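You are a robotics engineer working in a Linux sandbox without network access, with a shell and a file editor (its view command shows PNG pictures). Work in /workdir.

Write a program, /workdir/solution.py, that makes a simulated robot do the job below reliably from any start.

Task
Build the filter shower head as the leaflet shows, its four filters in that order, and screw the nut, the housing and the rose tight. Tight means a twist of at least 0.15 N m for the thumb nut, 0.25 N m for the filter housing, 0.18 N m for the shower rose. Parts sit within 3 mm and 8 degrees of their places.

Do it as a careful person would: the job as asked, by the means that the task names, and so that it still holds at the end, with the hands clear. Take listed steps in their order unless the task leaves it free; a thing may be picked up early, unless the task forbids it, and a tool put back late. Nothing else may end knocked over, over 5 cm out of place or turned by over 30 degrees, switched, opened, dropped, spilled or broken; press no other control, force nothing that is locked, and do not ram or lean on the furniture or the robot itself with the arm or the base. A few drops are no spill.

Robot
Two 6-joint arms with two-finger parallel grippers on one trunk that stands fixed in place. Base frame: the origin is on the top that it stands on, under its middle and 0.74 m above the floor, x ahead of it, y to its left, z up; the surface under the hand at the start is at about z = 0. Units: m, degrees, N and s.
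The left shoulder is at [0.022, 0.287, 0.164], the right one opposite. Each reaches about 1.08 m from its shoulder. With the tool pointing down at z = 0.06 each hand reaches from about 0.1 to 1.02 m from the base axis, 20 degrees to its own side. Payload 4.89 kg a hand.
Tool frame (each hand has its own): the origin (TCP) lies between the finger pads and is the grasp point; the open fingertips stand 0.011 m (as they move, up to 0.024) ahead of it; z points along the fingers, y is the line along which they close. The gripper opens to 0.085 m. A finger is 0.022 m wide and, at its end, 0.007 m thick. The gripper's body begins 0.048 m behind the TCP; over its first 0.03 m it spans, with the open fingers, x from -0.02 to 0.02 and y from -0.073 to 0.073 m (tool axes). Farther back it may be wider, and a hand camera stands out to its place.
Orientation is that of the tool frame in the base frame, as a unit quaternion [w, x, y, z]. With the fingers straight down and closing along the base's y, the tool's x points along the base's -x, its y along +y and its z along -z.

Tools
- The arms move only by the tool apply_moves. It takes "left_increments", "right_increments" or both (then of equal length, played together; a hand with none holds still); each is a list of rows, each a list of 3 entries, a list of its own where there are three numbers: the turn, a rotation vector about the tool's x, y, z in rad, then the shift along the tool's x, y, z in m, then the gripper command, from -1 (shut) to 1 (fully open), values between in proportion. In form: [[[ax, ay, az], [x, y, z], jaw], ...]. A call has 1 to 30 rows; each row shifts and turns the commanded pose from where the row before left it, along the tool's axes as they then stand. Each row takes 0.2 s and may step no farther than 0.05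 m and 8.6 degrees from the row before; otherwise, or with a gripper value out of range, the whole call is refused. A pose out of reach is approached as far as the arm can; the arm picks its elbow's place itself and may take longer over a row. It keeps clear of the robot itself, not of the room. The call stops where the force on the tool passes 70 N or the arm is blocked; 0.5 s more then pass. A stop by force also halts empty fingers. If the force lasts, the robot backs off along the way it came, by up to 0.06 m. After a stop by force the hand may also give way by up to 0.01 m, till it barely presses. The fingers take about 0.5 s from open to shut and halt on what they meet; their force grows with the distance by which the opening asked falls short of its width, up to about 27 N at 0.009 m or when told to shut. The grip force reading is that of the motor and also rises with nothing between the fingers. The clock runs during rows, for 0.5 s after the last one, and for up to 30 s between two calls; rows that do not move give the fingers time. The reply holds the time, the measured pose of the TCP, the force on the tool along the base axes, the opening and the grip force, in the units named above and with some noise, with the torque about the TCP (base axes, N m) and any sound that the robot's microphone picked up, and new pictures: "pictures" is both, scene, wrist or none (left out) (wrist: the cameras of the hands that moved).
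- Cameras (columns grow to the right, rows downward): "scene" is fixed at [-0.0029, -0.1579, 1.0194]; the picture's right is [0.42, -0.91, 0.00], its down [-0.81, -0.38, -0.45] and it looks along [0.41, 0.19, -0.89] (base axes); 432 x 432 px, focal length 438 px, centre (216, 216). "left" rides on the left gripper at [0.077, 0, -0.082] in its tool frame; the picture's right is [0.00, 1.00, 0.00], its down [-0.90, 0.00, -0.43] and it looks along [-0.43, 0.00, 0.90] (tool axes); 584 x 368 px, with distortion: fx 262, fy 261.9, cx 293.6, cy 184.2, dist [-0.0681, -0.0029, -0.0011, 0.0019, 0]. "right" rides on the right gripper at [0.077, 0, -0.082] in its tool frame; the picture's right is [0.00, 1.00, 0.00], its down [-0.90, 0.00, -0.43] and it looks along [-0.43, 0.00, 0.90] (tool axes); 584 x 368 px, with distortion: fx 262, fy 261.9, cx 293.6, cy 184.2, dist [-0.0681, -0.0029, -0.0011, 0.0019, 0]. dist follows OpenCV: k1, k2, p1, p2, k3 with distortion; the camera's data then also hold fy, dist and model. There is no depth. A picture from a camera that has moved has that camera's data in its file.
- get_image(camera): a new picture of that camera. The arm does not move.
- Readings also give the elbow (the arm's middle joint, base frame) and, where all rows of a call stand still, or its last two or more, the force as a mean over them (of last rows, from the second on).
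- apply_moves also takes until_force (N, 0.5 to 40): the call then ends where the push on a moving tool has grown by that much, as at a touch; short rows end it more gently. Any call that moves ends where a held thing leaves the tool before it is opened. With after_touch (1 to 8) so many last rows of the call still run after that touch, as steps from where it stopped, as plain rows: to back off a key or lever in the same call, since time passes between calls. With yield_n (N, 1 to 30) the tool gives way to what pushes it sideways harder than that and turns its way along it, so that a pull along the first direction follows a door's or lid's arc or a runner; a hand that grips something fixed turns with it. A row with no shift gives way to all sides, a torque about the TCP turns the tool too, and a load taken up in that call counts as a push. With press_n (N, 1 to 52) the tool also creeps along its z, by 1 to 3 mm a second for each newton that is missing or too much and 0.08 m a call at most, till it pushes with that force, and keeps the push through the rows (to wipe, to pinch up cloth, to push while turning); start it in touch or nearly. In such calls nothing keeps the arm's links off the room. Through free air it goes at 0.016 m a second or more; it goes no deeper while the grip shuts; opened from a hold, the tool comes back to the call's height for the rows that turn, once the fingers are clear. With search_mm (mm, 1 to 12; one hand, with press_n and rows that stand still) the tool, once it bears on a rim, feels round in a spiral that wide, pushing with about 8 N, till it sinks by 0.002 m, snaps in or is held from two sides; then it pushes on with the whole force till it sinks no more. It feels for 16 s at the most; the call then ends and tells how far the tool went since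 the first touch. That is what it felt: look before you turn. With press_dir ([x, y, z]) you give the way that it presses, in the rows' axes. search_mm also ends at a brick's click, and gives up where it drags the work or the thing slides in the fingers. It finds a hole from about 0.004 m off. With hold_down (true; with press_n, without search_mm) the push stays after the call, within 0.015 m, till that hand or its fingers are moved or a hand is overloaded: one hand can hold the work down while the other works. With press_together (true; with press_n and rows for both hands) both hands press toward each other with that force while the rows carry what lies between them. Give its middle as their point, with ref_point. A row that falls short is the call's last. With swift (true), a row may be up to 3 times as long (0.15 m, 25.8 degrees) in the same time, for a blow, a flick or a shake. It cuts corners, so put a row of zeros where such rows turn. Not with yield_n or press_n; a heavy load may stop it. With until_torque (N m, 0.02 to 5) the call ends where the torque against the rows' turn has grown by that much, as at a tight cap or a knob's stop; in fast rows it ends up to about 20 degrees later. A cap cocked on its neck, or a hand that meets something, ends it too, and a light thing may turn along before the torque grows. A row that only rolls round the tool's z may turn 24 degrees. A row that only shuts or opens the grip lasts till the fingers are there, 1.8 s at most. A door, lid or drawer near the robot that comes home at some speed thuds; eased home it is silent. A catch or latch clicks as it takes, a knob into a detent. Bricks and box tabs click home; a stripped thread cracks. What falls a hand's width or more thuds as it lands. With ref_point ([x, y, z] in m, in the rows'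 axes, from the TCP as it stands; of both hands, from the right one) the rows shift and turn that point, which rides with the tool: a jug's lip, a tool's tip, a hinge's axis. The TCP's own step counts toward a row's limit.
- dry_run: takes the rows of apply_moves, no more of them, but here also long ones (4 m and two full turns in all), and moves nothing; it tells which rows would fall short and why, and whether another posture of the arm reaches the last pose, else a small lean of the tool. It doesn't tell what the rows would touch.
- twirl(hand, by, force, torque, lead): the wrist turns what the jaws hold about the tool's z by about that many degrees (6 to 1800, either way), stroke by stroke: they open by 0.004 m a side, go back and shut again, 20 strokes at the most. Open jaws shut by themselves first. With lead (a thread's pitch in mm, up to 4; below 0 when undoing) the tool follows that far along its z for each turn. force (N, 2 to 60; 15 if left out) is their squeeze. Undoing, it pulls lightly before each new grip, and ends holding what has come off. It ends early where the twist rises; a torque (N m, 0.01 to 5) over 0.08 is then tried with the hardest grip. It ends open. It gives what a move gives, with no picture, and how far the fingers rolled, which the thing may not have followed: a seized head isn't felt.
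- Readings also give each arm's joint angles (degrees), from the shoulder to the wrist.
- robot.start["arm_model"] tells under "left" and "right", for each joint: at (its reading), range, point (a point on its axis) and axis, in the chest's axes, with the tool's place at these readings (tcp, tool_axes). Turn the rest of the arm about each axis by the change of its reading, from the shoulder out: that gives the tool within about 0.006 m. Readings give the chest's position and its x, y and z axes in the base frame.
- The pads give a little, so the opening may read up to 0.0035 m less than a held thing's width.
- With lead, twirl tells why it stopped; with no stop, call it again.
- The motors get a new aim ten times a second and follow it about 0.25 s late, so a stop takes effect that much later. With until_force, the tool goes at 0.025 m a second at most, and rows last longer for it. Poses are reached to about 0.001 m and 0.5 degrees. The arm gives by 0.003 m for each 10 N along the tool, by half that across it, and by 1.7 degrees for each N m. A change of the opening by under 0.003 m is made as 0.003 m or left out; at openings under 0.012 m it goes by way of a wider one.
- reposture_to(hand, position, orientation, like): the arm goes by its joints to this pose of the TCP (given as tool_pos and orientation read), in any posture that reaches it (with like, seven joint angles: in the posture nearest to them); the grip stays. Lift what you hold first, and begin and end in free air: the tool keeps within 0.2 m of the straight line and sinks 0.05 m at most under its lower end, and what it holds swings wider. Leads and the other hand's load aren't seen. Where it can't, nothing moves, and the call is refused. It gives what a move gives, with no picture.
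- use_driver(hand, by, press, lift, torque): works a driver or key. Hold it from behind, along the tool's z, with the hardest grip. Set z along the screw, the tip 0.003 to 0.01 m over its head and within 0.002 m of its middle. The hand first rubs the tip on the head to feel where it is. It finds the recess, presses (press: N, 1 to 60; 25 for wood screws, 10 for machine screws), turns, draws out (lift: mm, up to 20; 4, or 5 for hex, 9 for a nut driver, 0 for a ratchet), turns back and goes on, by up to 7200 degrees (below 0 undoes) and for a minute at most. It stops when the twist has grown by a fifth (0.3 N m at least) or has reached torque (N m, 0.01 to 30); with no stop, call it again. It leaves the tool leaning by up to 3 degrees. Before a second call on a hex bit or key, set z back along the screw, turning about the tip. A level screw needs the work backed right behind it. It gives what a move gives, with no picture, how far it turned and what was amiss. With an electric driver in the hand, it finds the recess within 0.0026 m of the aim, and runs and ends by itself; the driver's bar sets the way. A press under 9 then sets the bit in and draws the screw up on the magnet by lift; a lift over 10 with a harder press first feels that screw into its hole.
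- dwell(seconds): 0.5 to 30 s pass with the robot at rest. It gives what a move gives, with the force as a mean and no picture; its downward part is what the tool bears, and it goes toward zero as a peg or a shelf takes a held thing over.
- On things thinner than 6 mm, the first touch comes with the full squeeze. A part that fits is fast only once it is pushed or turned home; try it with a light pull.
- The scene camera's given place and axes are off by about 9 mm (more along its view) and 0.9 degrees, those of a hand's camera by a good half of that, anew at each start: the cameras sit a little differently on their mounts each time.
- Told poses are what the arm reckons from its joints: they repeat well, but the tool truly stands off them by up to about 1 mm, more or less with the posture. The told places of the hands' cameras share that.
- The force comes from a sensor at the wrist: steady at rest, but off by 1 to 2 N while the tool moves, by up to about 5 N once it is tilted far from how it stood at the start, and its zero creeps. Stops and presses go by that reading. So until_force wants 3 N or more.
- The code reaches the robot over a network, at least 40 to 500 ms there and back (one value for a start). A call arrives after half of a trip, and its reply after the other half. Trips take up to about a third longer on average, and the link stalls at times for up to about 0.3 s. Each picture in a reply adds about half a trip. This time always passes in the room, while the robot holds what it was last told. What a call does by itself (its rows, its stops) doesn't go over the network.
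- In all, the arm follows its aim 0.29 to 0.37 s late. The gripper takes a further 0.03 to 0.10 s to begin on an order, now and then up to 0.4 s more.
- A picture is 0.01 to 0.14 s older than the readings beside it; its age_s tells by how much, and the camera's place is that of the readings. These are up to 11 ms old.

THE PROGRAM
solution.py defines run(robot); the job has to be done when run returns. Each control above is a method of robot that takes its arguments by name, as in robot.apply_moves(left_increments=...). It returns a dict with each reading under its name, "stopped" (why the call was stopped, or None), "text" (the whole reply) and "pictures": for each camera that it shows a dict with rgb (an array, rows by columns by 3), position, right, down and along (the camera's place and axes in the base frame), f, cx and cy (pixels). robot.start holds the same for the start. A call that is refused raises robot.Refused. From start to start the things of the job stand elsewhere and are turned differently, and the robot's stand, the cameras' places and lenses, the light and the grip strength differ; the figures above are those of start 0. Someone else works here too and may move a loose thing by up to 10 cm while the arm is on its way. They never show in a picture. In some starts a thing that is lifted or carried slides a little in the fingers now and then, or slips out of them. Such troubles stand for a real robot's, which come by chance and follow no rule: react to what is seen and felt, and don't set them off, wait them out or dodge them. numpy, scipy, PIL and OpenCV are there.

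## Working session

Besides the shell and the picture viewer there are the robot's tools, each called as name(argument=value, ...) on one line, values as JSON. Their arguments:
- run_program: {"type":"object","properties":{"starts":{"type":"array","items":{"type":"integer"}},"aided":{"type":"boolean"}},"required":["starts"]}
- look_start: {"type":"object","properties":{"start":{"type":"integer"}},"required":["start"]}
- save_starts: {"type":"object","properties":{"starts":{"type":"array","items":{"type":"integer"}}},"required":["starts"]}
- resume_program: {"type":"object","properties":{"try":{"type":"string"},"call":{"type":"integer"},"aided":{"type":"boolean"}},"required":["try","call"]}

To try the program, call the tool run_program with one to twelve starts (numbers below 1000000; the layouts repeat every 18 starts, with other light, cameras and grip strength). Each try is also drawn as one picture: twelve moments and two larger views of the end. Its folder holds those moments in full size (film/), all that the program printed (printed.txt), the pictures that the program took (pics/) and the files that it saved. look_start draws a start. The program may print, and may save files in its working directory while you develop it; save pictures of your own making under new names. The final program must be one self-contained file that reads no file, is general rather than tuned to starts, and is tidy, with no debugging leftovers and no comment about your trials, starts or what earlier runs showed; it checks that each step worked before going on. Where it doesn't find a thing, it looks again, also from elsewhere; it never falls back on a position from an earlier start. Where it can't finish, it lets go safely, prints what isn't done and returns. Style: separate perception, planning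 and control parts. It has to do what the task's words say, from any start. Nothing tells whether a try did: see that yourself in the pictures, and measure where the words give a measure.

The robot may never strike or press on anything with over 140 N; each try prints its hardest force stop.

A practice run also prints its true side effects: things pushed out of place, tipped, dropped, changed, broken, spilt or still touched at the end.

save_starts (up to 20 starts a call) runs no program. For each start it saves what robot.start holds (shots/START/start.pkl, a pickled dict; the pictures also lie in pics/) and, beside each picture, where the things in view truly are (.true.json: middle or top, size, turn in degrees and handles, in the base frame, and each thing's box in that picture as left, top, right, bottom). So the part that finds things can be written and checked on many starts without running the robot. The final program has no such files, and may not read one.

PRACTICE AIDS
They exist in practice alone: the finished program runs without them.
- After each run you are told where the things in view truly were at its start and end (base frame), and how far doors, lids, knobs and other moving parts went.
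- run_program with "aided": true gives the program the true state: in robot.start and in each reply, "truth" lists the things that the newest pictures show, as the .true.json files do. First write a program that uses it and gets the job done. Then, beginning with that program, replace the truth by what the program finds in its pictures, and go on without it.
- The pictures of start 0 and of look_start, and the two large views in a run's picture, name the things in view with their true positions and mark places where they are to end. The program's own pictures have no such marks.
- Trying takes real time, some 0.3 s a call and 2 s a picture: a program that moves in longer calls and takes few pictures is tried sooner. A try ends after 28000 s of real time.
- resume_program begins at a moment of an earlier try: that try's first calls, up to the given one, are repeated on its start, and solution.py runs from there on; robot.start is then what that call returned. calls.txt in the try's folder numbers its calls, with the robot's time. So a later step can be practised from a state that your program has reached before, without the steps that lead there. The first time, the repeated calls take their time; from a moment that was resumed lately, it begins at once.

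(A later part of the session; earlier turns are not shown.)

View /workdir/v/s0.png

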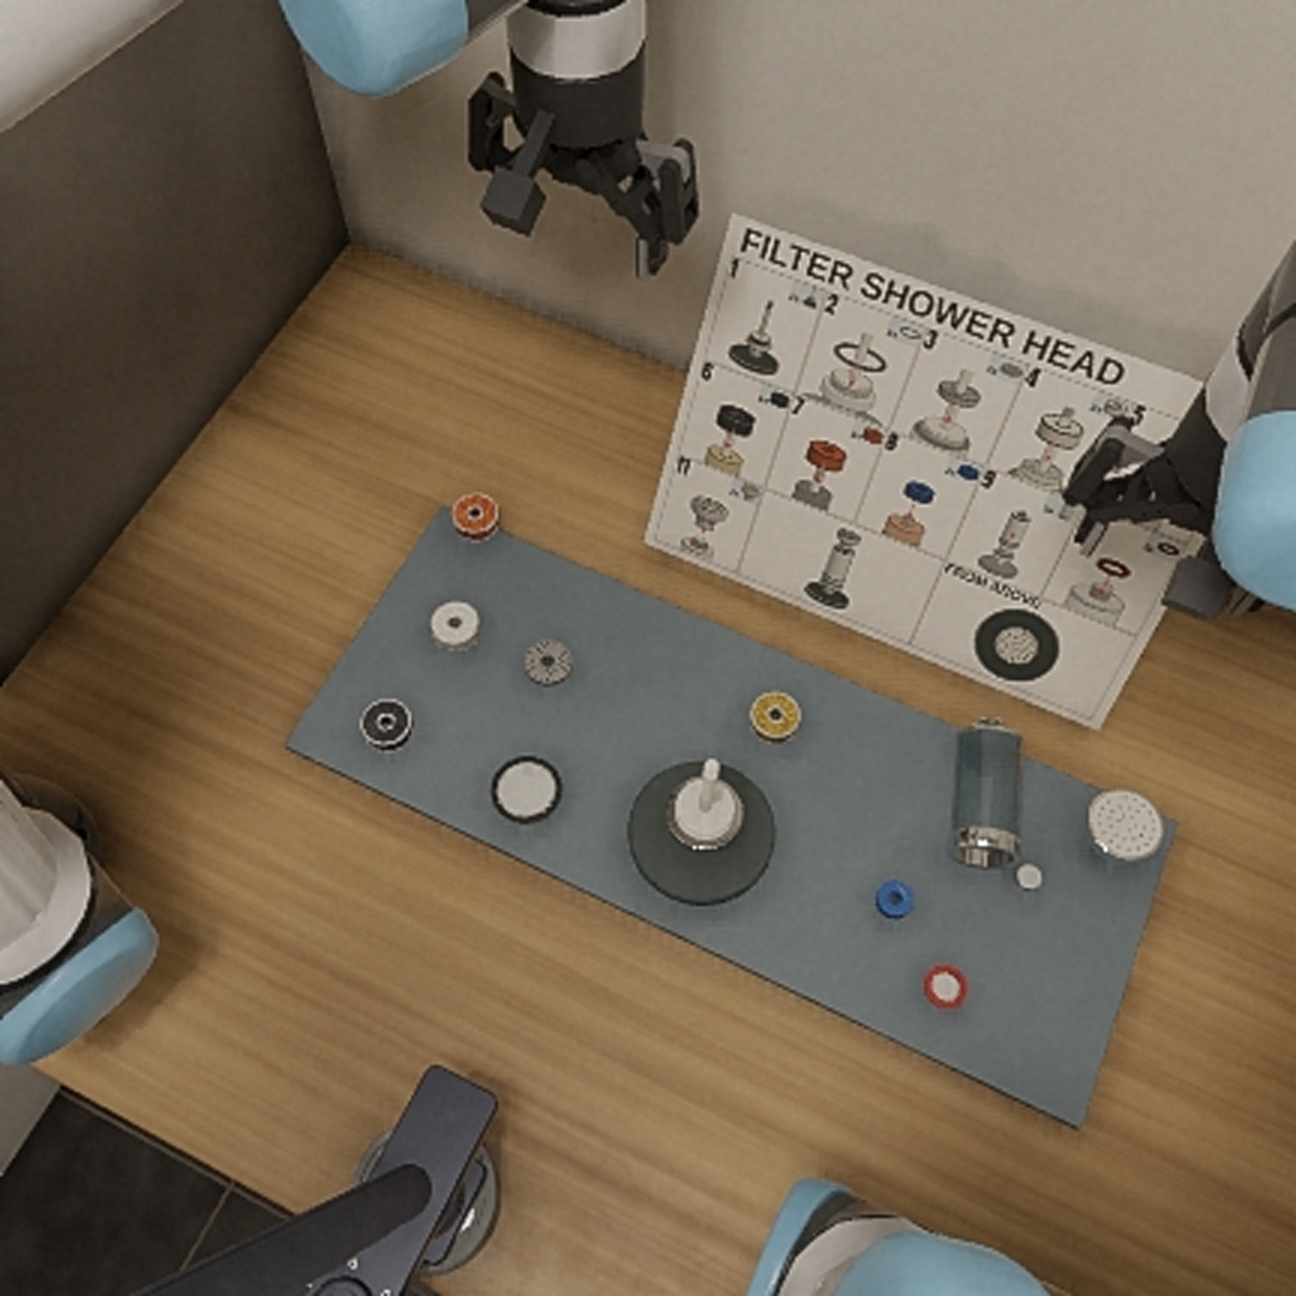

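View /workdir/v/scenes0.png

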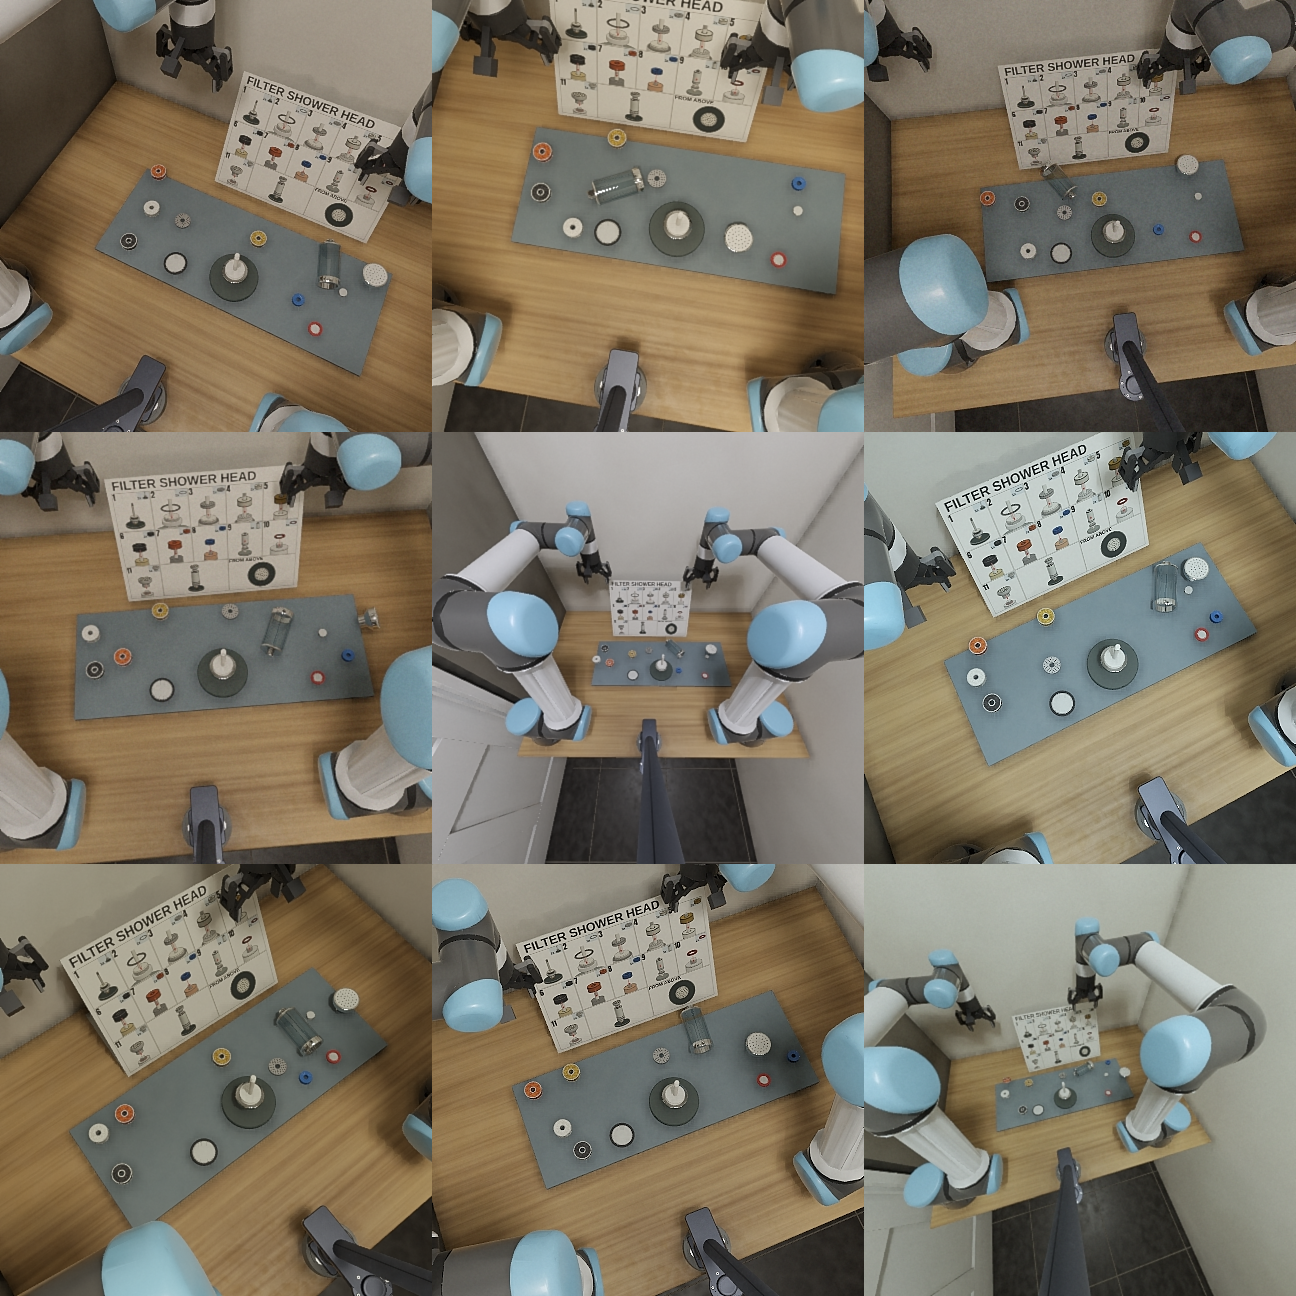

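View /workdir/v/scenes1.png

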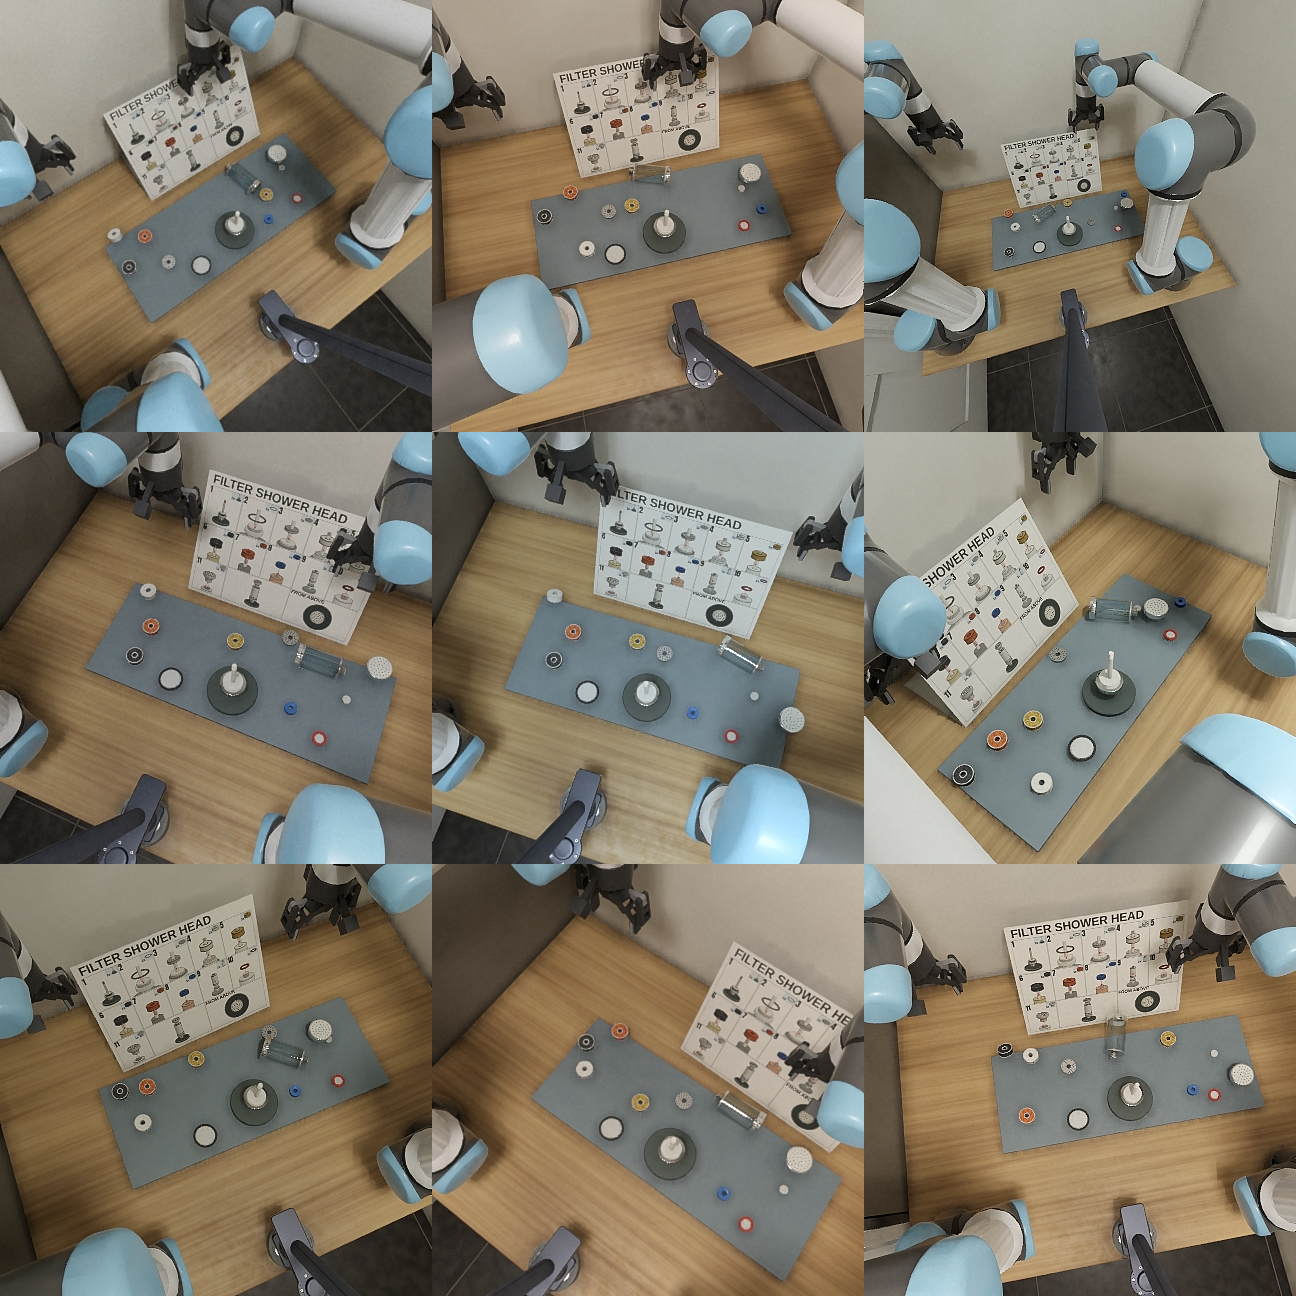

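```bash
cd /workdir; python3 -c "
import json,pickle
T={}
for s in range(18):
    for c in ['scene','left','right']:
        for t in json.load(open(f'shots/{s}/pics/000_{c}.true.json'))['things']:
            T.setdefault(t['name'],{})[s]=t
for n in T:
    print(n)
    for s in range(18):
        t=T[n].get(s)
        if t: print('  ',s,t['centre'],t['size'],t['yaw'],t['tilt'],t['foot_top_z'],{k:v for k,v in t.items() if k not in ['name','centre','size','yaw','tilt','foot_top_z','box']} or '')
for s in range(18):
    d=pickle.load(open(f'shots/{s}/start.pkl','rb'))
    print(s,d['left_tool_pos'],d['right_tool_pos'],d['left_orientation'],d['right_orientation'],d['chest position'],d['left_joint angles'],d['right_joint angles'],d['pictures']['left']['f'],d['pictures']['left']['rgb'].shape,d['pictures']['scene']['f'])
"
```

```text
sealing ring
   0 [0.295, 0.08, 0.023] [0.057, 0.057, 0.004] -90.0 0 [0.021, 0.025] 
   1 [0.295, 0.08, 0.023] [0.057, 0.057, 0.004] -90.0 0 [0.021, 0.025] 
   2 [0.245, 0.13, 0.023] [0.057, 0.057, 0.004] -90.0 0 [0.021, 0.025] 
   3 [0.295, 0.08, 0.023] [0.057, 0.057, 0.004] -90.0 0 [0.021, 0.025] 
   4 [0.295, 0.08, 0.023] [0.057, 0.057, 0.004] -90.0 0 [0.021, 0.025] 
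   5 [0.295, 0.08, 0.023] [0.057, 0.057, 0.004] -90.0 0 [0.021, 0.025] 
   6 [0.295, 0.08, 0.023] [0.057, 0.057, 0.004] -90.0 0 [0.021, 0.025] 
   7 [0.295, 0.08, 0.023] [0.057, 0.057, 0.004] -90.0 0 [0.021, 0.025] 
   8 [0.295, 0.08, 0.023] [0.057, 0.057, 0.004] -90.0 0 [0.021, 0.025] 
   9 [0.245, 0.08, 0.023] [0.057, 0.057, 0.004] -90.0 0 [0.021, 0.025] 
   10 [0.245, 0.13, 0.023] [0.057, 0.057, 0.004] -90.0 0 [0.021, 0.025] 
   11 [0.295, 0.08, 0.023] [0.057, 0.057, 0.004] -90.0 0 [0.021, 0.025] 
   12 [0.295, 0.08, 0.023] [0.057, 0.057, 0.004] -90.0 0 [0.021, 0.025] 
   13 [0.245, 0.08, 0.023] [0.057, 0.057, 0.004] -90.0 0 [0.021, 0.025] 
   14 [0.295, 0.08, 0.023] [0.057, 0.057, 0.004] -90.0 0 [0.021, 0.025] 
   15 [0.295, 0.08, 0.023] [0.057, 0.057, 0.004] -90.0 0 [0.021, 0.025] 
   16 [0.295, 0.08, 0.023] [0.057, 0.057, 0.004] -90.0 0 [0.021, 0.025] 
   17 [0.295, 0.08, 0.023] [0.057, 0.057, 0.004] -90.0 0 [0.021, 0.025] 
strainer
   0 [0.405, 0.119, 0.016] [0.04, 0.04, 0.008] -13.0 0 [0.012, 0.02] 
   1 [0.427, -0.002, 0.016] [0.04, 0.04, 0.008] -172.0 0 [0.012, 0.02] 
   2 [0.354, 0.109, 0.016] [0.04, 0.04, 0.008] -19.0 0 [0.012, 0.02] 
   3 [0.479, -0.092, 0.016] [0.04, 0.04, 0.008] 161.0 0 [0.012, 0.02] 
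   4 [0.443, 0.002, 0.016] [0.04, 0.04, 0.008] -117.0 0 [0.012, 0.02] 
   5 [0.384, 0.063, 0.016] [0.04, 0.04, 0.008] -63.0 0 [0.012, 0.02] 
   6 [0.352, -0.163, 0.016] [0.04, 0.04, 0.008] 65.0 0 [0.012, 0.02] 
   7 [0.442, -0.076, 0.016] [0.04, 0.04, 0.008] -78.0 0 [0.012, 0.02] 
   8 [0.461, -0.076, 0.016] [0.04, 0.04, 0.008] -53.0 0 [0.012, 0.02] 
   9 [0.308, 0.15, 0.016] [0.04, 0.04, 0.008] 123.0 0 [0.012, 0.02] 
   10 [0.37, 0.123, 0.016] [0.04, 0.04, 0.008] -176.0 0 [0.012, 0.02] 
   11 [0.364, -0.17, 0.016] [0.04, 0.04, 0.008] 33.0 0 [0.012, 0.02] 
   12 [0.504, -0.138, 0.016] [0.04, 0.04, 0.008] -13.0 0 [0.012, 0.02] 
   13 [0.394, -0.069, 0.016] [0.04, 0.04, 0.008] -56.0 0 [0.012, 0.02] 
   14 [0.479, -0.077, 0.016] [0.04, 0.04, 0.008] -81.0 0 [0.012, 0.02] 
   15 [0.48, -0.173, 0.016] [0.04, 0.04, 0.008] 92.0 0 [0.012, 0.02] 
   16 [0.446, -0.016, 0.016] [0.04, 0.04, 0.008] 110.0 0 [0.012, 0.02] 
   17 [0.438, 0.08, 0.016] [0.04, 0.04, 0.008] 127.0 0 [0.012, 0.02] 
fleece filter
   0 [0.399, 0.204, 0.02] [0.04, 0.04, 0.016] 95.0 0 [0.012, 0.028] 
   1 [0.293, 0.153, 0.02] [0.04, 0.04, 0.016] -8.0 0 [0.012, 0.028] 
   2 [0.261, 0.214, 0.02] [0.04, 0.04, 0.016] -61.0 0 [0.012, 0.028] 
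   3 [0.446, 0.242, 0.02] [0.04, 0.04, 0.016] 155.0 0 [0.012, 0.028] 
   4 [0.381, 0.272, 0.02] [0.04, 0.04, 0.016] 29.0 0 [0.012, 0.028] 
   5 [0.432, 0.226, 0.02] [0.04, 0.04, 0.016] -122.0 0 [0.012, 0.028] 
   6 [0.457, 0.231, 0.02] [0.04, 0.04, 0.016] -15.0 0 [0.012, 0.028] 
   7 [0.36, 0.2, 0.02] [0.04, 0.04, 0.016] -123.0 0 [0.012, 0.028] 
   8 [0.424, 0.228, 0.02] [0.04, 0.04, 0.016] 162.0 0 [0.012, 0.028] 
   9 [0.467, 0.235, 0.015] [0.04, 0.04, 0.016] 158.0 24 [-0.002, 0.033] 
   10 [0.276, 0.199, 0.02] [0.04, 0.04, 0.016] -137.0 0 [0.012, 0.028] 
   11 [0.42, 0.171, 0.02] [0.04, 0.04, 0.016] 76.0 0 [0.012, 0.028] 
   12 [0.487, 0.232, 0.02] [0.04, 0.04, 0.016] 154.0 0 [0.012, 0.028] 
   13 [0.461, 0.248, 0.018] [0.04, 0.04, 0.016] 145.0 33 [-0.004, 0.039] 
   14 [0.314, 0.183, 0.02] [0.04, 0.04, 0.016] 43.0 0 [0.012, 0.028] 
   15 [0.38, 0.205, 0.02] [0.04, 0.04, 0.016] -120.0 0 [0.012, 0.028] 
   16 [0.372, 0.217, 0.02] [0.04, 0.04, 0.016] 172.0 0 [0.012, 0.028] 
   17 [0.484, 0.173, 0.02] [0.04, 0.04, 0.016] -93.0 0 [0.012, 0.028] 
zinc filter
   0 [0.441, -0.073, 0.02] [0.04, 0.04, 0.016] 170.0 0 [0.012, 0.028] 
   1 [0.501, 0.097, 0.02] [0.04, 0.04, 0.016] 12.0 0 [0.012, 0.028] 
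   2 [0.378, 0.012, 0.02] [0.04, 0.04, 0.016] 10.0 0 [0.012, 0.028] 
   3 [0.491, 0.076, 0.02] [0.04, 0.04, 0.016] 71.0 0 [0.012, 0.028] 
   4 [0.415, 0.089, 0.02] [0.04, 0.04, 0.016] -113.0 0 [0.012, 0.028] 
   5 [0.493, 0.026, 0.02] [0.04, 0.04, 0.016] 162.0 0 [0.012, 0.028] 
   6 [0.442, -0.077, 0.02] [0.04, 0.04, 0.016] 131.0 0 [0.012, 0.028] 
   7 [0.48, 0.137, 0.02] [0.04, 0.04, 0.016] 50.0 0 [0.012, 0.028] 
   8 [0.459, 0.105, 0.02] [0.04, 0.04, 0.016] -171.0 0 [0.012, 0.028] 
   9 [0.309, -0.205, 0.02] [0.04, 0.04, 0.016] 25.0 0 [0.012, 0.028] 
   10 [0.37, 0.058, 0.02] [0.04, 0.04, 0.016] -88.0 0 [0.012, 0.028] 
   11 [0.489, -0.087, 0.02] [0.04, 0.04, 0.016] -137.0 0 [0.012, 0.028] 
   12 [0.441, -0.021, 0.02] [0.04, 0.04, 0.016] -20.0 0 [0.012, 0.028] 
   13 [0.402, 0.004, 0.02] [0.04, 0.04, 0.016] 84.0 0 [0.012, 0.028] 
   14 [0.414, 0.089, 0.02] [0.04, 0.04, 0.016] -57.0 0 [0.012, 0.028] 
   15 [0.481, 0.028, 0.02] [0.04, 0.04, 0.016] -22.0 0 [0.012, 0.028] 
   16 [0.382, 0.062, 0.02] [0.04, 0.04, 0.016] -16.0 0 [0.012, 0.028] 
   17 [0.465, -0.193, 0.02] [0.04, 0.04, 0.016] -154.0 0 [0.012, 0.028] 
carbon filter
   0 [0.295, 0.209, 0.02] [0.04, 0.04, 0.016] 116.0 0 [0.012, 0.028] 
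   1 [0.356, 0.235, 0.02] [0.04, 0.04, 0.016] 125.0 0 [0.012, 0.028] 
   2 [0.39, 0.219, 0.02] [0.04, 0.04, 0.016] -21.0 0 [0.012, 0.028] 
   3 [0.354, 0.231, 0.02] [0.04, 0.04, 0.016] -169.0 0 [0.012, 0.028] 
   4 [0.449, 0.238, 0.02] [0.04, 0.04, 0.016] -139.0 0 [0.012, 0.028] 
   5 [0.364, 0.217, 0.02] [0.04, 0.04, 0.016] -114.0 0 [0.012, 0.028] 
   6 [0.358, 0.238, 0.02] [0.04, 0.04, 0.016] -37.0 0 [0.012, 0.028] 
   7 [0.295, 0.175, 0.02] [0.04, 0.04, 0.016] -90.0 0 [0.012, 0.028] 
   8 [0.314, 0.151, 0.02] [0.04, 0.04, 0.016] 125.0 0 [0.012, 0.028] 
   9 [0.358, 0.249, 0.02] [0.04, 0.04, 0.016] -13.0 0 [0.012, 0.028] 
   10 [0.392, 0.296, 0.02] [0.04, 0.04, 0.016] 80.0 0 [0.012, 0.028] 
   11 [0.305, 0.207, 0.02] [0.04, 0.04, 0.016] 66.0 0 [0.012, 0.028] 
   12 [0.315, 0.182, 0.02] [0.04, 0.04, 0.016] 12.0 0 [0.012, 0.028] 
   13 [0.296, 0.185, 0.02] [0.04, 0.04, 0.016] -4.0 0 [0.012, 0.028] 
   14 [0.447, 0.259, 0.02] [0.04, 0.04, 0.016] 156.0 0 [0.012, 0.028] 
   15 [0.474, 0.23, 0.02] [0.04, 0.04, 0.016] -11.0 0 [0.012, 0.028] 
   16 [0.429, 0.257, 0.02] [0.04, 0.04, 0.016] 89.0 0 [0.012, 0.028] 
   17 [0.513, 0.239, 0.017] [0.04, 0.04, 0.016] 47.0 30 [-0.004, 0.038] 
ceramic filter
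   0 [0.502, 0.242, 0.02] [0.04, 0.04, 0.016] 54.0 0 [0.012, 0.028] 
   1 [0.445, 0.25, 0.02] [0.04, 0.04, 0.016] 66.0 0 [0.012, 0.028] 
   2 [0.417, 0.309, 0.02] [0.04, 0.04, 0.016] -161.0 0 [0.012, 0.028] 
   3 [0.381, 0.167, 0.02] [0.04, 0.04, 0.016] -60.0 0 [0.012, 0.028] 
   4 [0.362, 0.201, 0.02] [0.04, 0.04, 0.016] 110.0 0 [0.012, 0.028] 
   5 [0.498, 0.194, 0.02] [0.04, 0.04, 0.016] -84.0 0 [0.012, 0.028] 
   6 [0.46, 0.165, 0.02] [0.04, 0.04, 0.016] -90.0 0 [0.012, 0.028] 
   7 [0.471, 0.234, 0.02] [0.04, 0.04, 0.016] 99.0 0 [0.012, 0.028] 
   8 [0.51, 0.217, 0.018] [0.04, 0.04, 0.016] -163.0 36 [-0.003, 0.039] 
   9 [0.41, 0.165, 0.02] [0.04, 0.04, 0.016] -90.0 0 [0.012, 0.028] 
   10 [0.448, 0.216, 0.02] [0.04, 0.04, 0.016] -67.0 0 [0.012, 0.028] 
   11 [0.503, 0.196, 0.02] [0.04, 0.04, 0.016] -59.0 0 [0.012, 0.028] 
   12 [0.399, 0.181, 0.02] [0.04, 0.04, 0.016] -105.0 0 [0.012, 0.028] 
   13 [0.379, 0.165, 0.02] [0.04, 0.04, 0.016] 22.0 0 [0.012, 0.028] 
   14 [0.444, 0.166, 0.02] [0.04, 0.04, 0.016] -52.0 0 [0.012, 0.028] 
   15 [0.46, 0.165, 0.02] [0.04, 0.04, 0.016] -90.0 0 [0.012, 0.028] 
   16 [0.5, 0.209, 0.02] [0.04, 0.04, 0.016] 45.0 0 [0.012, 0.028] 
   17 [0.327, 0.206, 0.02] [0.04, 0.04, 0.016] 0.0 0 [0.012, 0.028] 
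washer
   0 [0.295, -0.275, 0.023] [0.032, 0.032, 0.004] -90.0 0 [0.021, 0.025] 
   1 [0.295, -0.275, 0.023] [0.032, 0.032, 0.004] -90.0 0 [0.021, 0.025] 
   2 [0.245, -0.225, 0.023] [0.032, 0.032, 0.004] -90.0 0 [0.021, 0.025] 
   3 [0.295, -0.275, 0.023] [0.032, 0.032, 0.004] -90.0 0 [0.021, 0.025] 
   5 [0.295, -0.275, 0.023] [0.032, 0.032, 0.004] -90.0 0 [0.021, 0.025] 
   6 [0.295, -0.275, 0.023] [0.032, 0.032, 0.004] -90.0 0 [0.021, 0.025] 
   7 [0.295, -0.275, 0.023] [0.032, 0.032, 0.004] -90.0 0 [0.021, 0.025] 
   9 [0.245, -0.275, 0.023] [0.032, 0.032, 0.004] -90.0 0 [0.021, 0.025] 
   10 [0.245, -0.225, 0.023] [0.032, 0.032, 0.004] -90.0 0 [0.021, 0.025] 
   12 [0.295, -0.275, 0.023] [0.032, 0.032, 0.004] -90.0 0 [0.021, 0.025] 
   13 [0.245, -0.275, 0.023] [0.032, 0.032, 0.004] -90.0 0 [0.021, 0.025] 
   14 [0.295, -0.275, 0.023] [0.032, 0.032, 0.004] -90.0 0 [0.021, 0.025] 
   15 [0.295, -0.275, 0.023] [0.032, 0.032, 0.004] -90.0 0 [0.021, 0.025] 
   16 [0.295, -0.275, 0.023] [0.032, 0.032, 0.004] -90.0 0 [0.021, 0.025] 
   17 [0.295, -0.275, 0.023] [0.032, 0.032, 0.004] -90.0 0 [0.021, 0.025] 
thumb nut
   0 [0.342, -0.217, 0.018] [0.028, 0.028, 0.011] 5.0 0 [0.012, 0.023] 
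   1 [0.464, -0.301, 0.018] [0.028, 0.028, 0.011] -12.0 0 [0.012, 0.023] 
   2 [0.277, -0.133, 0.018] [0.028, 0.028, 0.011] -77.0 0 [0.012, 0.023] 
   3 [0.344, -0.355, 0.018] [0.028, 0.028, 0.011] 94.0 0 [0.012, 0.023] 
   5 [0.318, -0.329, 0.018] [0.028, 0.028, 0.011] 49.0 0 [0.012, 0.023] 
   6 [0.295, -0.195, 0.018] [0.028, 0.028, 0.011] -90.0 0 [0.012, 0.023] 
   7 [0.324, -0.367, 0.018] [0.028, 0.028, 0.011] 22.0 0 [0.012, 0.023] 
   8 [0.481, -0.342, 0.018] [0.028, 0.028, 0.011] -96.0 0 [0.012, 0.023] 
   9 [0.244, -0.164, 0.018] [0.028, 0.028, 0.011] -113.0 0 [0.012, 0.023] 
   10 [0.282, -0.29, 0.018] [0.028, 0.028, 0.011] 72.0 0 [0.012, 0.023] 
   11 [0.473, -0.371, 0.018] [0.028, 0.028, 0.011] 88.0 0 [0.012, 0.023] 
   12 [0.337, -0.196, 0.018] [0.028, 0.028, 0.011] -126.0 0 [0.012, 0.023] 
   13 [0.272, -0.175, 0.018] [0.028, 0.028, 0.011] 167.0 0 [0.012, 0.023] 
   14 [0.328, -0.385, 0.018] [0.028, 0.028, 0.011] -80.0 0 [0.012, 0.023] 
   15 [0.313, -0.166, 0.018] [0.028, 0.028, 0.011] 101.0 0 [0.012, 0.023] 
   16 [0.322, -0.204, 0.018] [0.028, 0.028, 0.011] 13.0 0 [0.012, 0.023] 
   17 [0.319, -0.225, 0.018] [0.028, 0.028, 0.011] 58.0 0 [0.012, 0.023] 
filter housing
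   0 [0.452, -0.249, 0.039] [0.054, 0.054, 0.115] 21.0 90 [0.012, 0.066] 
   1 [0.388, 0.08, 0.039] [0.054, 0.054, 0.115] 124.0 90 [0.012, 0.066] 
   2 [0.434, 0.111, 0.039] [0.054, 0.054, 0.115] -152.0 90 [0.012, 0.066] 
   3 [0.402, -0.192, 0.039] [0.054, 0.054, 0.115] -153.0 90 [0.012, 0.066] 
   4 [0.446, -0.131, 0.039] [0.054, 0.054, 0.115] 47.0 90 [0.012, 0.066] 
   5 [0.434, -0.255, 0.039] [0.054, 0.054, 0.115] -37.0 90 [0.012, 0.066] 
   6 [0.389, -0.248, 0.039] [0.054, 0.054, 0.115] -2.0 90 [0.012, 0.066] 
   7 [0.47, -0.176, 0.039] [0.054, 0.054, 0.115] -174.0 90 [0.012, 0.066] 
   8 [0.455, -0.186, 0.039] [0.054, 0.054, 0.115] -178.0 90 [0.012, 0.066] 
   9 [0.394, -0.177, 0.039] [0.054, 0.054, 0.115] 15.0 90 [0.012, 0.066] 
   10 [0.447, -0.009, 0.039] [0.054, 0.054, 0.115] -179.0 90 [0.012, 0.066] 
   11 [0.447, 0.026, 0.039] [0.054, 0.054, 0.115] -72.0 90 [0.012, 0.066] 
   12 [0.459, -0.223, 0.039] [0.054, 0.054, 0.115] -98.0 90 [0.012, 0.066] 
   13 [0.434, -0.25, 0.039] [0.054, 0.054, 0.115] -175.0 90 [0.012, 0.066] 
   14 [0.441, -0.251, 0.039] [0.054, 0.054, 0.115] -156.0 90 [0.012, 0.066] 
   15 [0.404, -0.178, 0.039] [0.054, 0.054, 0.115] -137.0 90 [0.012, 0.066] 
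   16 [0.491, -0.13, 0.039] [0.054, 0.054, 0.115] 101.0 90 [0.012, 0.066] 
   17 [0.486, -0.054, 0.039] [0.054, 0.054, 0.115] 158.0 90 [0.012, 0.066] 
shower rose
   0 [0.465, -0.354, 0.033] [0.058, 0.058, 0.042] 40.0 0 [0.012, 0.054] 
   1 [0.321, -0.185, 0.033] [0.058, 0.058, 0.042] 7.0 0 [0.012, 0.054] 
   2 [0.437, -0.235, 0.033] [0.058, 0.058, 0.042] -4.0 0 [0.012, 0.054] 
   3 [0.428, -0.418, 0.023] [0.058, 0.058, 0.042] -66.0 63 [-0.017, 0.063] 
   4 [0.433, -0.323, 0.033] [0.058, 0.058, 0.042] -77.0 0 [0.012, 0.054] 
   5 [0.435, -0.336, 0.033] [0.058, 0.058, 0.042] 171.0 0 [0.012, 0.054] 
   6 [0.378, -0.381, 0.033] [0.058, 0.058, 0.042] 62.0 0 [0.012, 0.054] 
   7 [0.374, -0.293, 0.033] [0.058, 0.058, 0.042] 29.0 0 [0.012, 0.054] 
   8 [0.376, -0.394, 0.033] [0.058, 0.058, 0.042] -64.0 0 [0.012, 0.054] 
   9 [0.393, -0.311, 0.033] [0.058, 0.058, 0.042] 83.0 0 [0.012, 0.054] 
   10 [0.383, -0.284, 0.033] [0.058, 0.058, 0.042] -27.0 0 [0.012, 0.054] 
   11 [0.399, -0.352, 0.033] [0.058, 0.058, 0.042] 4.0 0 [0.012, 0.054] 
   12 [0.494, -0.349, 0.033] [0.058, 0.058, 0.042] -26.0 0 [0.012, 0.054] 
   13 [0.318, -0.394, 0.033] [0.058, 0.058, 0.042] 115.0 0 [0.012, 0.054] 
   14 [0.357, -0.308, 0.033] [0.058, 0.058, 0.042] 82.0 0 [0.012, 0.054] 
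   15 [0.426, -0.285, 0.033] [0.058, 0.058, 0.042] -56.0 0 [0.012, 0.054] 
   16 [0.471, -0.295, 0.033] [0.058, 0.058, 0.042] -42.0 0 [0.012, 0.054] 
   17 [0.329, -0.348, 0.033] [0.058, 0.058, 0.042] -92.0 0 [0.012, 0.054] 
shower head leaflet
   0 [0.651, -0.108, 0.133] [0.42, 0.193, 0.265] -89.0 0 [0.0, 0.265] 
   1 [0.64, 0.029, 0.133] [0.42, 0.193, 0.265] -90.0 0 [0.0, 0.265] 
   2 [0.593, 0.009, 0.133] [0.42, 0.193, 0.265] -90.0 0 [0.0, 0.265] 
   3 [0.632, -0.054, 0.133] [0.42, 0.193, 0.265] -89.0 0 [0.0, 0.265] 
   4 [0.643, -0.004, 0.133] [0.42, 0.193, 0.265] -90.0 0 [0.0, 0.265] 
   5 [0.651, -0.073, 0.133] [0.42, 0.193, 0.265] -89.0 0 [0.0, 0.265] 
   6 [0.625, -0.101, 0.133] [0.42, 0.193, 0.265] -91.0 0 [0.0, 0.265] 
   7 [0.64, -0.06, 0.133] [0.42, 0.193, 0.265] -90.0 0 [0.0, 0.265] 
   8 [0.641, -0.109, 0.133] [0.42, 0.193, 0.265] -88.0 0 [0.0, 0.265] 
   9 [0.597, -0.124, 0.133] [0.42, 0.193, 0.265] -91.0 0 [0.0, 0.265] 
   10 [0.598, -0.027, 0.133] [0.42, 0.193, 0.265] -89.0 0 [0.0, 0.265] 
   11 [0.63, -0.067, 0.133] [0.42, 0.193, 0.265] -90.0 0 [0.0, 0.265] 
   12 [0.64, -0.06, 0.133] [0.42, 0.193, 0.265] -90.0 0 [0.0, 0.265] 
   13 [0.595, -0.053, 0.133] [0.42, 0.193, 0.265] -91.0 0 [0.0, 0.265] 
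   14 [0.629, -0.028, 0.133] [0.42, 0.193, 0.265] -88.0 0 [0.0, 0.265] 
   15 [0.635, 0.005, 0.133] [0.42, 0.193, 0.265] -86.0 0 [0.0, 0.265] 
   16 [0.644, -0.145, 0.133] [0.42, 0.193, 0.265] -92.0 0 [0.0, 0.265] 
   17 [0.645, -0.038, 0.133] [0.42, 0.193, 0.265] -90.0 0 [0.0, 0.265] 
filter base
   0 [0.325, -0.06, 0.088] [0.116, 0.116, 0.152] -90.0 0 [0.012, 0.164] 
   1 [0.325, -0.06, 0.088] [0.116, 0.116, 0.152] -90.0 0 [0.012, 0.164] 
   2 [0.275, -0.01, 0.088] [0.116, 0.116, 0.152] -90.0 0 [0.012, 0.164] 
   3 [0.325, -0.06, 0.088] [0.116, 0.116, 0.152] -90.0 0 [0.012, 0.164] 
   4 [0.325, -0.06, 0.088] [0.116, 0.116, 0.152] -90.0 0 [0.012, 0.164] 
   5 [0.325, -0.06, 0.088] [0.116, 0.116, 0.152] -90.0 0 [0.012, 0.164] 
   6 [0.325, -0.06, 0.088] [0.116, 0.116, 0.152] -90.0 0 [0.012, 0.164] 
   7 [0.325, -0.06, 0.088] [0.116, 0.116, 0.152] -90.0 0 [0.012, 0.164] 
   8 [0.325, -0.06, 0.088] [0.116, 0.116, 0.152] -90.0 0 [0.012, 0.164] 
   9 [0.275, -0.06, 0.088] [0.116, 0.116, 0.152] -90.0 0 [0.012, 0.164] 
   10 [0.275, -0.01, 0.088] [0.116, 0.116, 0.152] -90.0 0 [0.012, 0.164] 
   11 [0.325, -0.06, 0.088] [0.116, 0.116, 0.152] -90.0 0 [0.012, 0.164] 
   12 [0.325, -0.06, 0.088] [0.116, 0.116, 0.152] -90.0 0 [0.012, 0.164] 
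   14 [0.325, -0.06, 0.088] [0.116, 0.116, 0.152] -90.0 0 [0.012, 0.164] 
   15 [0.325, -0.06, 0.088] [0.116, 0.116, 0.152] -90.0 0 [0.012, 0.164] 
   16 [0.325, -0.06, 0.088] [0.116, 0.116, 0.152] -90.0 0 [0.012, 0.164] 
   17 [0.325, -0.06, 0.088] [0.116, 0.116, 0.152] -90.0 0 [0.012, 0.164] 
shower parts board
   0 [0.375, -0.06, 0.012] [0.68, 0.26, 0.024] -90.0 0 [0.0, 0.024] 
   1 [0.375, -0.06, 0.012] [0.68, 0.26, 0.024] -90.0 0 [0.0, 0.024] 
   2 [0.325, -0.01, 0.012] [0.68, 0.26, 0.024] -90.0 0 [0.0, 0.024] 
   3 [0.375, -0.06, 0.012] [0.68, 0.26, 0.024] -90.0 0 [0.0, 0.024] 
   4 [0.375, -0.06, 0.012] [0.68, 0.26, 0.024] -90.0 0 [0.0, 0.024] 
   5 [0.375, -0.06, 0.012] [0.68, 0.26, 0.024] -90.0 0 [0.0, 0.024] 
   6 [0.375, -0.06, 0.012] [0.68, 0.26, 0.024] -90.0 0 [0.0, 0.024] 
   7 [0.375, -0.06, 0.012] [0.68, 0.26, 0.024] -90.0 0 [0.0, 0.024] 
   8 [0.375, -0.06, 0.012] [0.68, 0.26, 0.024] -90.0 0 [0.0, 0.024] 
   9 [0.325, -0.06, 0.012] [0.68, 0.26, 0.024] -90.0 0 [0.0, 0.024] 
   10 [0.325, -0.01, 0.012] [0.68, 0.26, 0.024] -90.0 0 [0.0, 0.024] 
   11 [0.375, -0.06, 0.012] [0.68, 0.26, 0.024] -90.0 0 [0.0, 0.024] 
   12 [0.375, -0.06, 0.012] [0.68, 0.26, 0.024] -90.0 0 [0.0, 0.024] 
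   14 [0.375, -0.06, 0.012] [0.68, 0.26, 0.024] -90.0 0 [0.0, 0.024] 
   15 [0.375, -0.06, 0.012] [0.68, 0.26, 0.024] -90.0 0 [0.0, 0.024] 
   16 [0.375, -0.06, 0.012] [0.68, 0.26, 0.024] -90.0 0 [0.0, 0.024] 
   17 [0.375, -0.06, 0.012] [0.68, 0.26, 0.024] -90.0 0 [0.0, 0.024] 
0 [0.5426, 0.1436, 0.3718] [0.4916, -0.2699, 0.3418] [0.0, -0.001, 1.0, 0.0] [0.0, 0.0, 1.0, 0.0] [-0.0002, -0.0002, 0.1638] [15.9, 6.6, 0.0, 79.4, 85.9, 90.0, 16.0] [2.1, -7.4, 0.0, 97.7, 90.2, 90.0, 2.2] 262.0 (368, 584, 3) 438.3
1 [0.5091, 0.2354, 0.3148] [0.5391, -0.1538, 0.2912] [0.0, 0.0, 1.0, 0.0] [-0.001, -0.001, 1.0, -0.001] [-0.0, -0.0, 0.1639] [6.3, -3.2, 0.0, 97.9, 94.6, 90.0, 6.3] [14.9, 5.9, 0.0, 91.9, 97.7, 90.1, 14.8] 262.0 (368, 584, 3) 478.7
2 [0.5996, 0.3977, 0.3569] [0.5413, -0.1472, 0.2999] [0.0, 0.0, 1.0, 0.0] [0.0, 0.0, 1.0, 0.001] [0.0, 0.0, 0.164] [-12.0, 4.2, 0.0, 84.1, 88.4, 90.0, -12.0] [15.5, 6.4, 0.0, 90.2, 96.6, 90.0, 15.5] 262.0 (368, 584, 3) 408.5
3 [0.6303, 0.2287, 0.2687] [0.5851, -0.261, 0.2831] [0.0, 0.0, 1.0, 0.0] [0.0, -0.001, 1.0, 0.0] [-0.0, -0.0001, 0.1641] [5.7, 13.6, 0.0, 86.1, 99.8, 90.0, 5.6] [2.7, 6.1, 0.0, 93.0, 99.0, 90.0, 2.7] 262.0 (368, 584, 3) 460.1
4 [0.6358, 0.2447, 0.3047] [0.6139, -0.2181, 0.2998] [0.0, 0.0, 1.0, 0.0] [0.0, -0.001, 1.0, 0.001] [-0.0, 0.0001, 0.1642] [4.1, 13.0, 0.0, 81.5, 94.6, 90.0, 4.0] [6.9, 11.4, 0.0, 84.3, 95.7, 89.9, 6.8] 262.0 (368, 584, 3) 181.9
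5 [0.5145, 0.2251, 0.3162] [0.5548, -0.2456, 0.2975] [0.001, 0.0, 1.0, 0.0] [0.0, 0.0, 1.0, 0.0] [-0.0002, -0.0, 0.164] [7.5, -2.0, 0.0, 96.5, 94.5, 90.0, 7.5] [4.6, 2.5, 0.0, 94.7, 97.2, 90.0, 4.7] 262.0 (368, 584, 3) 446.1
6 [0.6035, 0.2147, 0.3418] [0.5495, -0.2319, 0.3023] [-0.001, 0.0, 1.0, 0.0] [0.0, 0.0, 1.0, 0.0] [0.0001, 0.0002, 0.1641] [7.4, 10.0, 0.0, 79.8, 89.7, 90.0, 7.4] [6.2, 2.4, 0.0, 94.1, 96.5, 90.0, 6.2] 262.0 (368, 584, 3) 478.7
7 [0.5246, 0.1989, 0.3672] [0.6358, -0.2232, 0.3004] [0.0, 0.0, 1.0, 0.0] [-0.001, 0.0, 1.0, 0.0] [-0.0, -0.0001, 0.1641] [10.3, 0.7, 0.0, 86.3, 87.1, 90.0, 10.3] [6.1, 14.1, 0.0, 80.9, 94.9, 90.0, 6.1] 262.0 (368, 584, 3) 572.9
8 [0.6439, 0.2328, 0.2701] [0.5722, -0.2249, 0.3353] [0.0, 0.002, 1.0, 0.0] [0.0, 0.0, 1.0, 0.0] [0.0001, -0.0, 0.1642] [5.2, 15.2, 0.0, 83.9, 99.1, 90.0, 5.0] [6.7, 5.3, 0.0, 86.1, 91.5, 90.0, 6.7] 262.0 (368, 584, 3) 183.3
9 [0.4946, 0.2643, 0.3664] [0.5851, -0.1772, 0.2671] [0.0, 0.0, 1.0, 0.0] [0.0, 0.0, 1.0, 0.001] [-0.0, -0.0001, 0.1641] [2.8, -6.7, 0.0, 93.4, 86.7, 90.0, 2.8] [11.4, 10.5, 0.0, 90.1, 100.6, 89.9, 11.4] 262.0 (368, 584, 3) 344.5
10 [0.4887, 0.3477, 0.3479] [0.5537, -0.0895, 0.2703] [0.0, 0.0, 1.0, 0.0] [0.0, 0.0, 1.0, 0.0] [-0.0003, -0.0002, 0.164] [-8.4, -10.6, 0.0, 99.5, 88.8, 90.0, -8.4] [20.8, 12.6, 0.0, 87.2, 99.8, 90.0, 20.7] 262.0 (368, 584, 3) 391.1
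11 [0.5888, 0.3027, 0.3589] [0.6503, -0.2208, 0.2933] [0.001, -0.001, 1.0, -0.001] [0.0, 0.0, 1.0, 0.0] [0.0001, -0.0, 0.164] [-1.8, 4.4, 0.0, 83.7, 88.2, 89.9, -1.8] [6.2, 16.2, 0.0, 79.2, 95.3, 90.0, 6.2] 262.0 (368, 584, 3) 208.3
12 [0.5334, 0.1739, 0.2764] [0.5128, -0.2275, 0.3125] [0.0, 0.0, 1.0, 0.0] [0.001, 0.0, 1.0, 0.0] [-0.0, -0.0001, 0.1641] [12.9, 4.1, 0.0, 96.1, 100.2, 90.0, 12.9] [7.2, -2.4, 0.0, 97.4, 95.1, 90.0, 7.2] 262.0 (368, 584, 3) 461.0
13 [0.5415, 0.1471, 0.3654] [0.5577, -0.3251, 0.3338] [0.0, 0.0, 1.0, 0.0] [0.0, 0.0, 1.0, 0.0] [0.0001, -0.0001, 0.1641] [15.5, 6.1, 0.0, 80.9, 87.0, 90.0, 15.5] [-4.5, -0.4, 0.0, 92.3, 91.9, 90.0, -4.5] 262.0 (368, 584, 3) 440.5
14 [0.5114, 0.2311, 0.2756] [0.6526, -0.3276, 0.2776] [0.0, 0.0, 1.0, 0.0] [0.0, 0.0, 1.0, 0.0] [-0.0001, -0.0, 0.1641] [6.8, -2.0, 0.0, 102.5, 100.4, 90.0, 6.8] [-4.0, 13.2, 0.0, 85.4, 98.6, 90.0, -4.1] 262.0 (368, 584, 3) 451.9
15 [0.5774, 0.2846, 0.3027] [0.5469, -0.2587, 0.3156] [0.0, 0.0, 1.0, -0.001] [0.0, 0.001, 1.0, 0.0] [0.0001, -0.0, 0.164] [0.1, 3.8, 0.0, 92.5, 96.3, 89.9, 0.1] [3.2, 0.6, 0.0, 94.0, 94.6, 90.0, 3.3] 262.0 (368, 584, 3) 428.1
16 [0.5663, 0.2517, 0.3427] [0.5154, -0.2226, 0.2892] [0.0, 0.001, 1.0, 0.0] [0.001, 0.0, 1.0, 0.0] [-0.0001, -0.0001, 0.1641] [3.8, 3.3, 0.0, 87.2, 90.6, 90.0, 3.8] [7.8, -1.4, 0.0, 99.9, 98.6, 90.0, 7.8] 262.0 (368, 584, 3) 464.0
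17 [0.5323, 0.3154, 0.3361] [0.5201, -0.2107, 0.3007] [0.0, 0.0, 1.0, 0.0] [0.001, 0.0, 1.0, 0.0] [-0.0001, 0.0001, 0.1641] [-3.6, -3.7, 0.0, 95.1, 91.4, 90.0, -3.6] [9.1, -0.3, 0.0, 97.1, 96.8, 90.0, 9.1] 262.0 (368, 584, 3) 404.7
```

```bash
cd /workdir; mkdir -p dev; cat > dev/lib0.py <<'EOF'
import numpy as np, cv2, pickle, json
from scipy.spatial.transform import Rotation as Rot
np.set_printoptions(precision=4,suppress=True,linewidth=160)
DOWN=np.diag([-1.,1.,-1.])
def Rz(d): return Rot.from_euler('z',d,degrees=True).as_matrix()
def Ry(d): return Rot.from_euler('y',d,degrees=True).as_matrix()
def Rx(d): return Rot.from_euler('x',d,degrees=True).as_matrix()
def qmat(q): return Rot.from_quat([q[1],q[2],q[3],q[0]]).as_matrix()
class Arm:
    def __init__(s,robot,side,shared):
        s.r=robot; s.side=side; s.sh=shared; s.jaw=1.0
    @property
    def p(s): return np.array(s.sh['last'][s.side+'_tool_pos'])
    @property
    def R(s): return qmat(s.sh['last'][s.side+'_orientation'])
    @property
    def F(s): return np.array(s.sh['last'][s.side+'_force'])
    @property
    def M(s): return np.array(s.sh['last'][s.side+'_moment'])
    @property
    def w(s): return s.sh['last'][s.side+'_opening']
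    @property
    def q(s): return s.sh['last'][s.side+'_joint angles']
    def rows(s,p,R,step=0.04,ang=8.0,p0=None,R0=None,jaw=None):
        p0=s.p if p0 is None else p0; R0=s.R if R0 is None else R0
        rv=Rot.from_matrix(R0.T@R).as_rotvec(); d=np.array(p)-p0
        n=int(max(1,np.ceil(np.linalg.norm(d)/step),np.ceil(np.degrees(np.linalg.norm(rv))/ang)))
        out=[]
        for i in range(n):
            Ri=R0@Rot.from_rotvec(rv*i/n).as_matrix()
            out.append([(rv/n).tolist(),(Ri.T@d/n).tolist(),s.jaw if jaw is None else jaw])
        return out
    def send(s,rows,**kw):
        for i in range(0,len(rows),30):
            r=s.r.apply_moves(**{s.side+'_increments':rows[i:i+30]},**(kw if i+30>=len(rows) else {k:v for k,v in kw.items() if k!='pictures'}))
            s.sh['last']=r
            if r['stopped']: print('STOPPED',r['stopped']); break
        return r
    def go(s,p,R=None,step=0.04,ang=8.0,**kw):
        R=s.R if R is None else R
        return s.send(s.rows(p,R,step,ang),**kw)
    def grip(s,w,**kw):
        s.jaw=float(np.clip(w/0.085*2-1,-1,1))
        return s.send([[[0,0,0],[0,0,0],s.jaw]],**kw)
    def pic(s,name=None):
        r=s.r.get_image(camera=s.side)
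        P=r['pictures'][s.side]
        if name: pickle.dump((P,r.get('truth'),s.p,s.R),open(name+'.pkl','wb'))
        return P
    def say(s,t=''):
        print(t,s.side,'p',s.p,'rv',np.degrees(Rot.from_matrix(s.R@DOWN.T).as_rotvec()).round(1),'F',s.F,'M',s.M,'w',s.w,'t',s.sh['last']['time'])
CAMP=np.array([0.077,0,-0.082]); CAMD=np.array([-0.43,0,0.9027])
def look_pose(target,R,dist):
    return np.array(target)-R@(CAMP+CAMD*dist)
def truth(r): return {t['name']:t for t in r['truth']} if isinstance(r['truth'],list) else r['truth']
EOF
cat > dev/e1.py <<'EOF'
def run(robot):
    sh={'last':robot.start}
    L=Arm(robot,'left',sh); A=Arm(robot,'right',sh)
    print(repr(robot.start['truth'])[:1500])
    T=truth(robot.start)
    L.go([0.40,0.35,0.33],DOWN); L.say()
    c=np.array(T['shower head leaflet']['centre'])
    up=np.array([0.193,0,0.265]); up/=np.linalg.norm(up)
    R=Ry(-20)@DOWN
    k=0
    for v in (0.075,-0.01,-0.09):
        for u in (-0.13,0,0.13):
            p=look_pose(c+up*v+[0,u,0],R,0.20)
            p[2]=max(p[2],0.11)
            A.go(p+[0,0,0.0],R); A.say(); A.pic(f'leaf{k}'); k+=1
        A.go(A.p+[0,0,0.02])
    print(sh['last']['text'])
EOF
cat dev/lib0.py dev/e1.py > solution.py
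```

```text
(no output)
```

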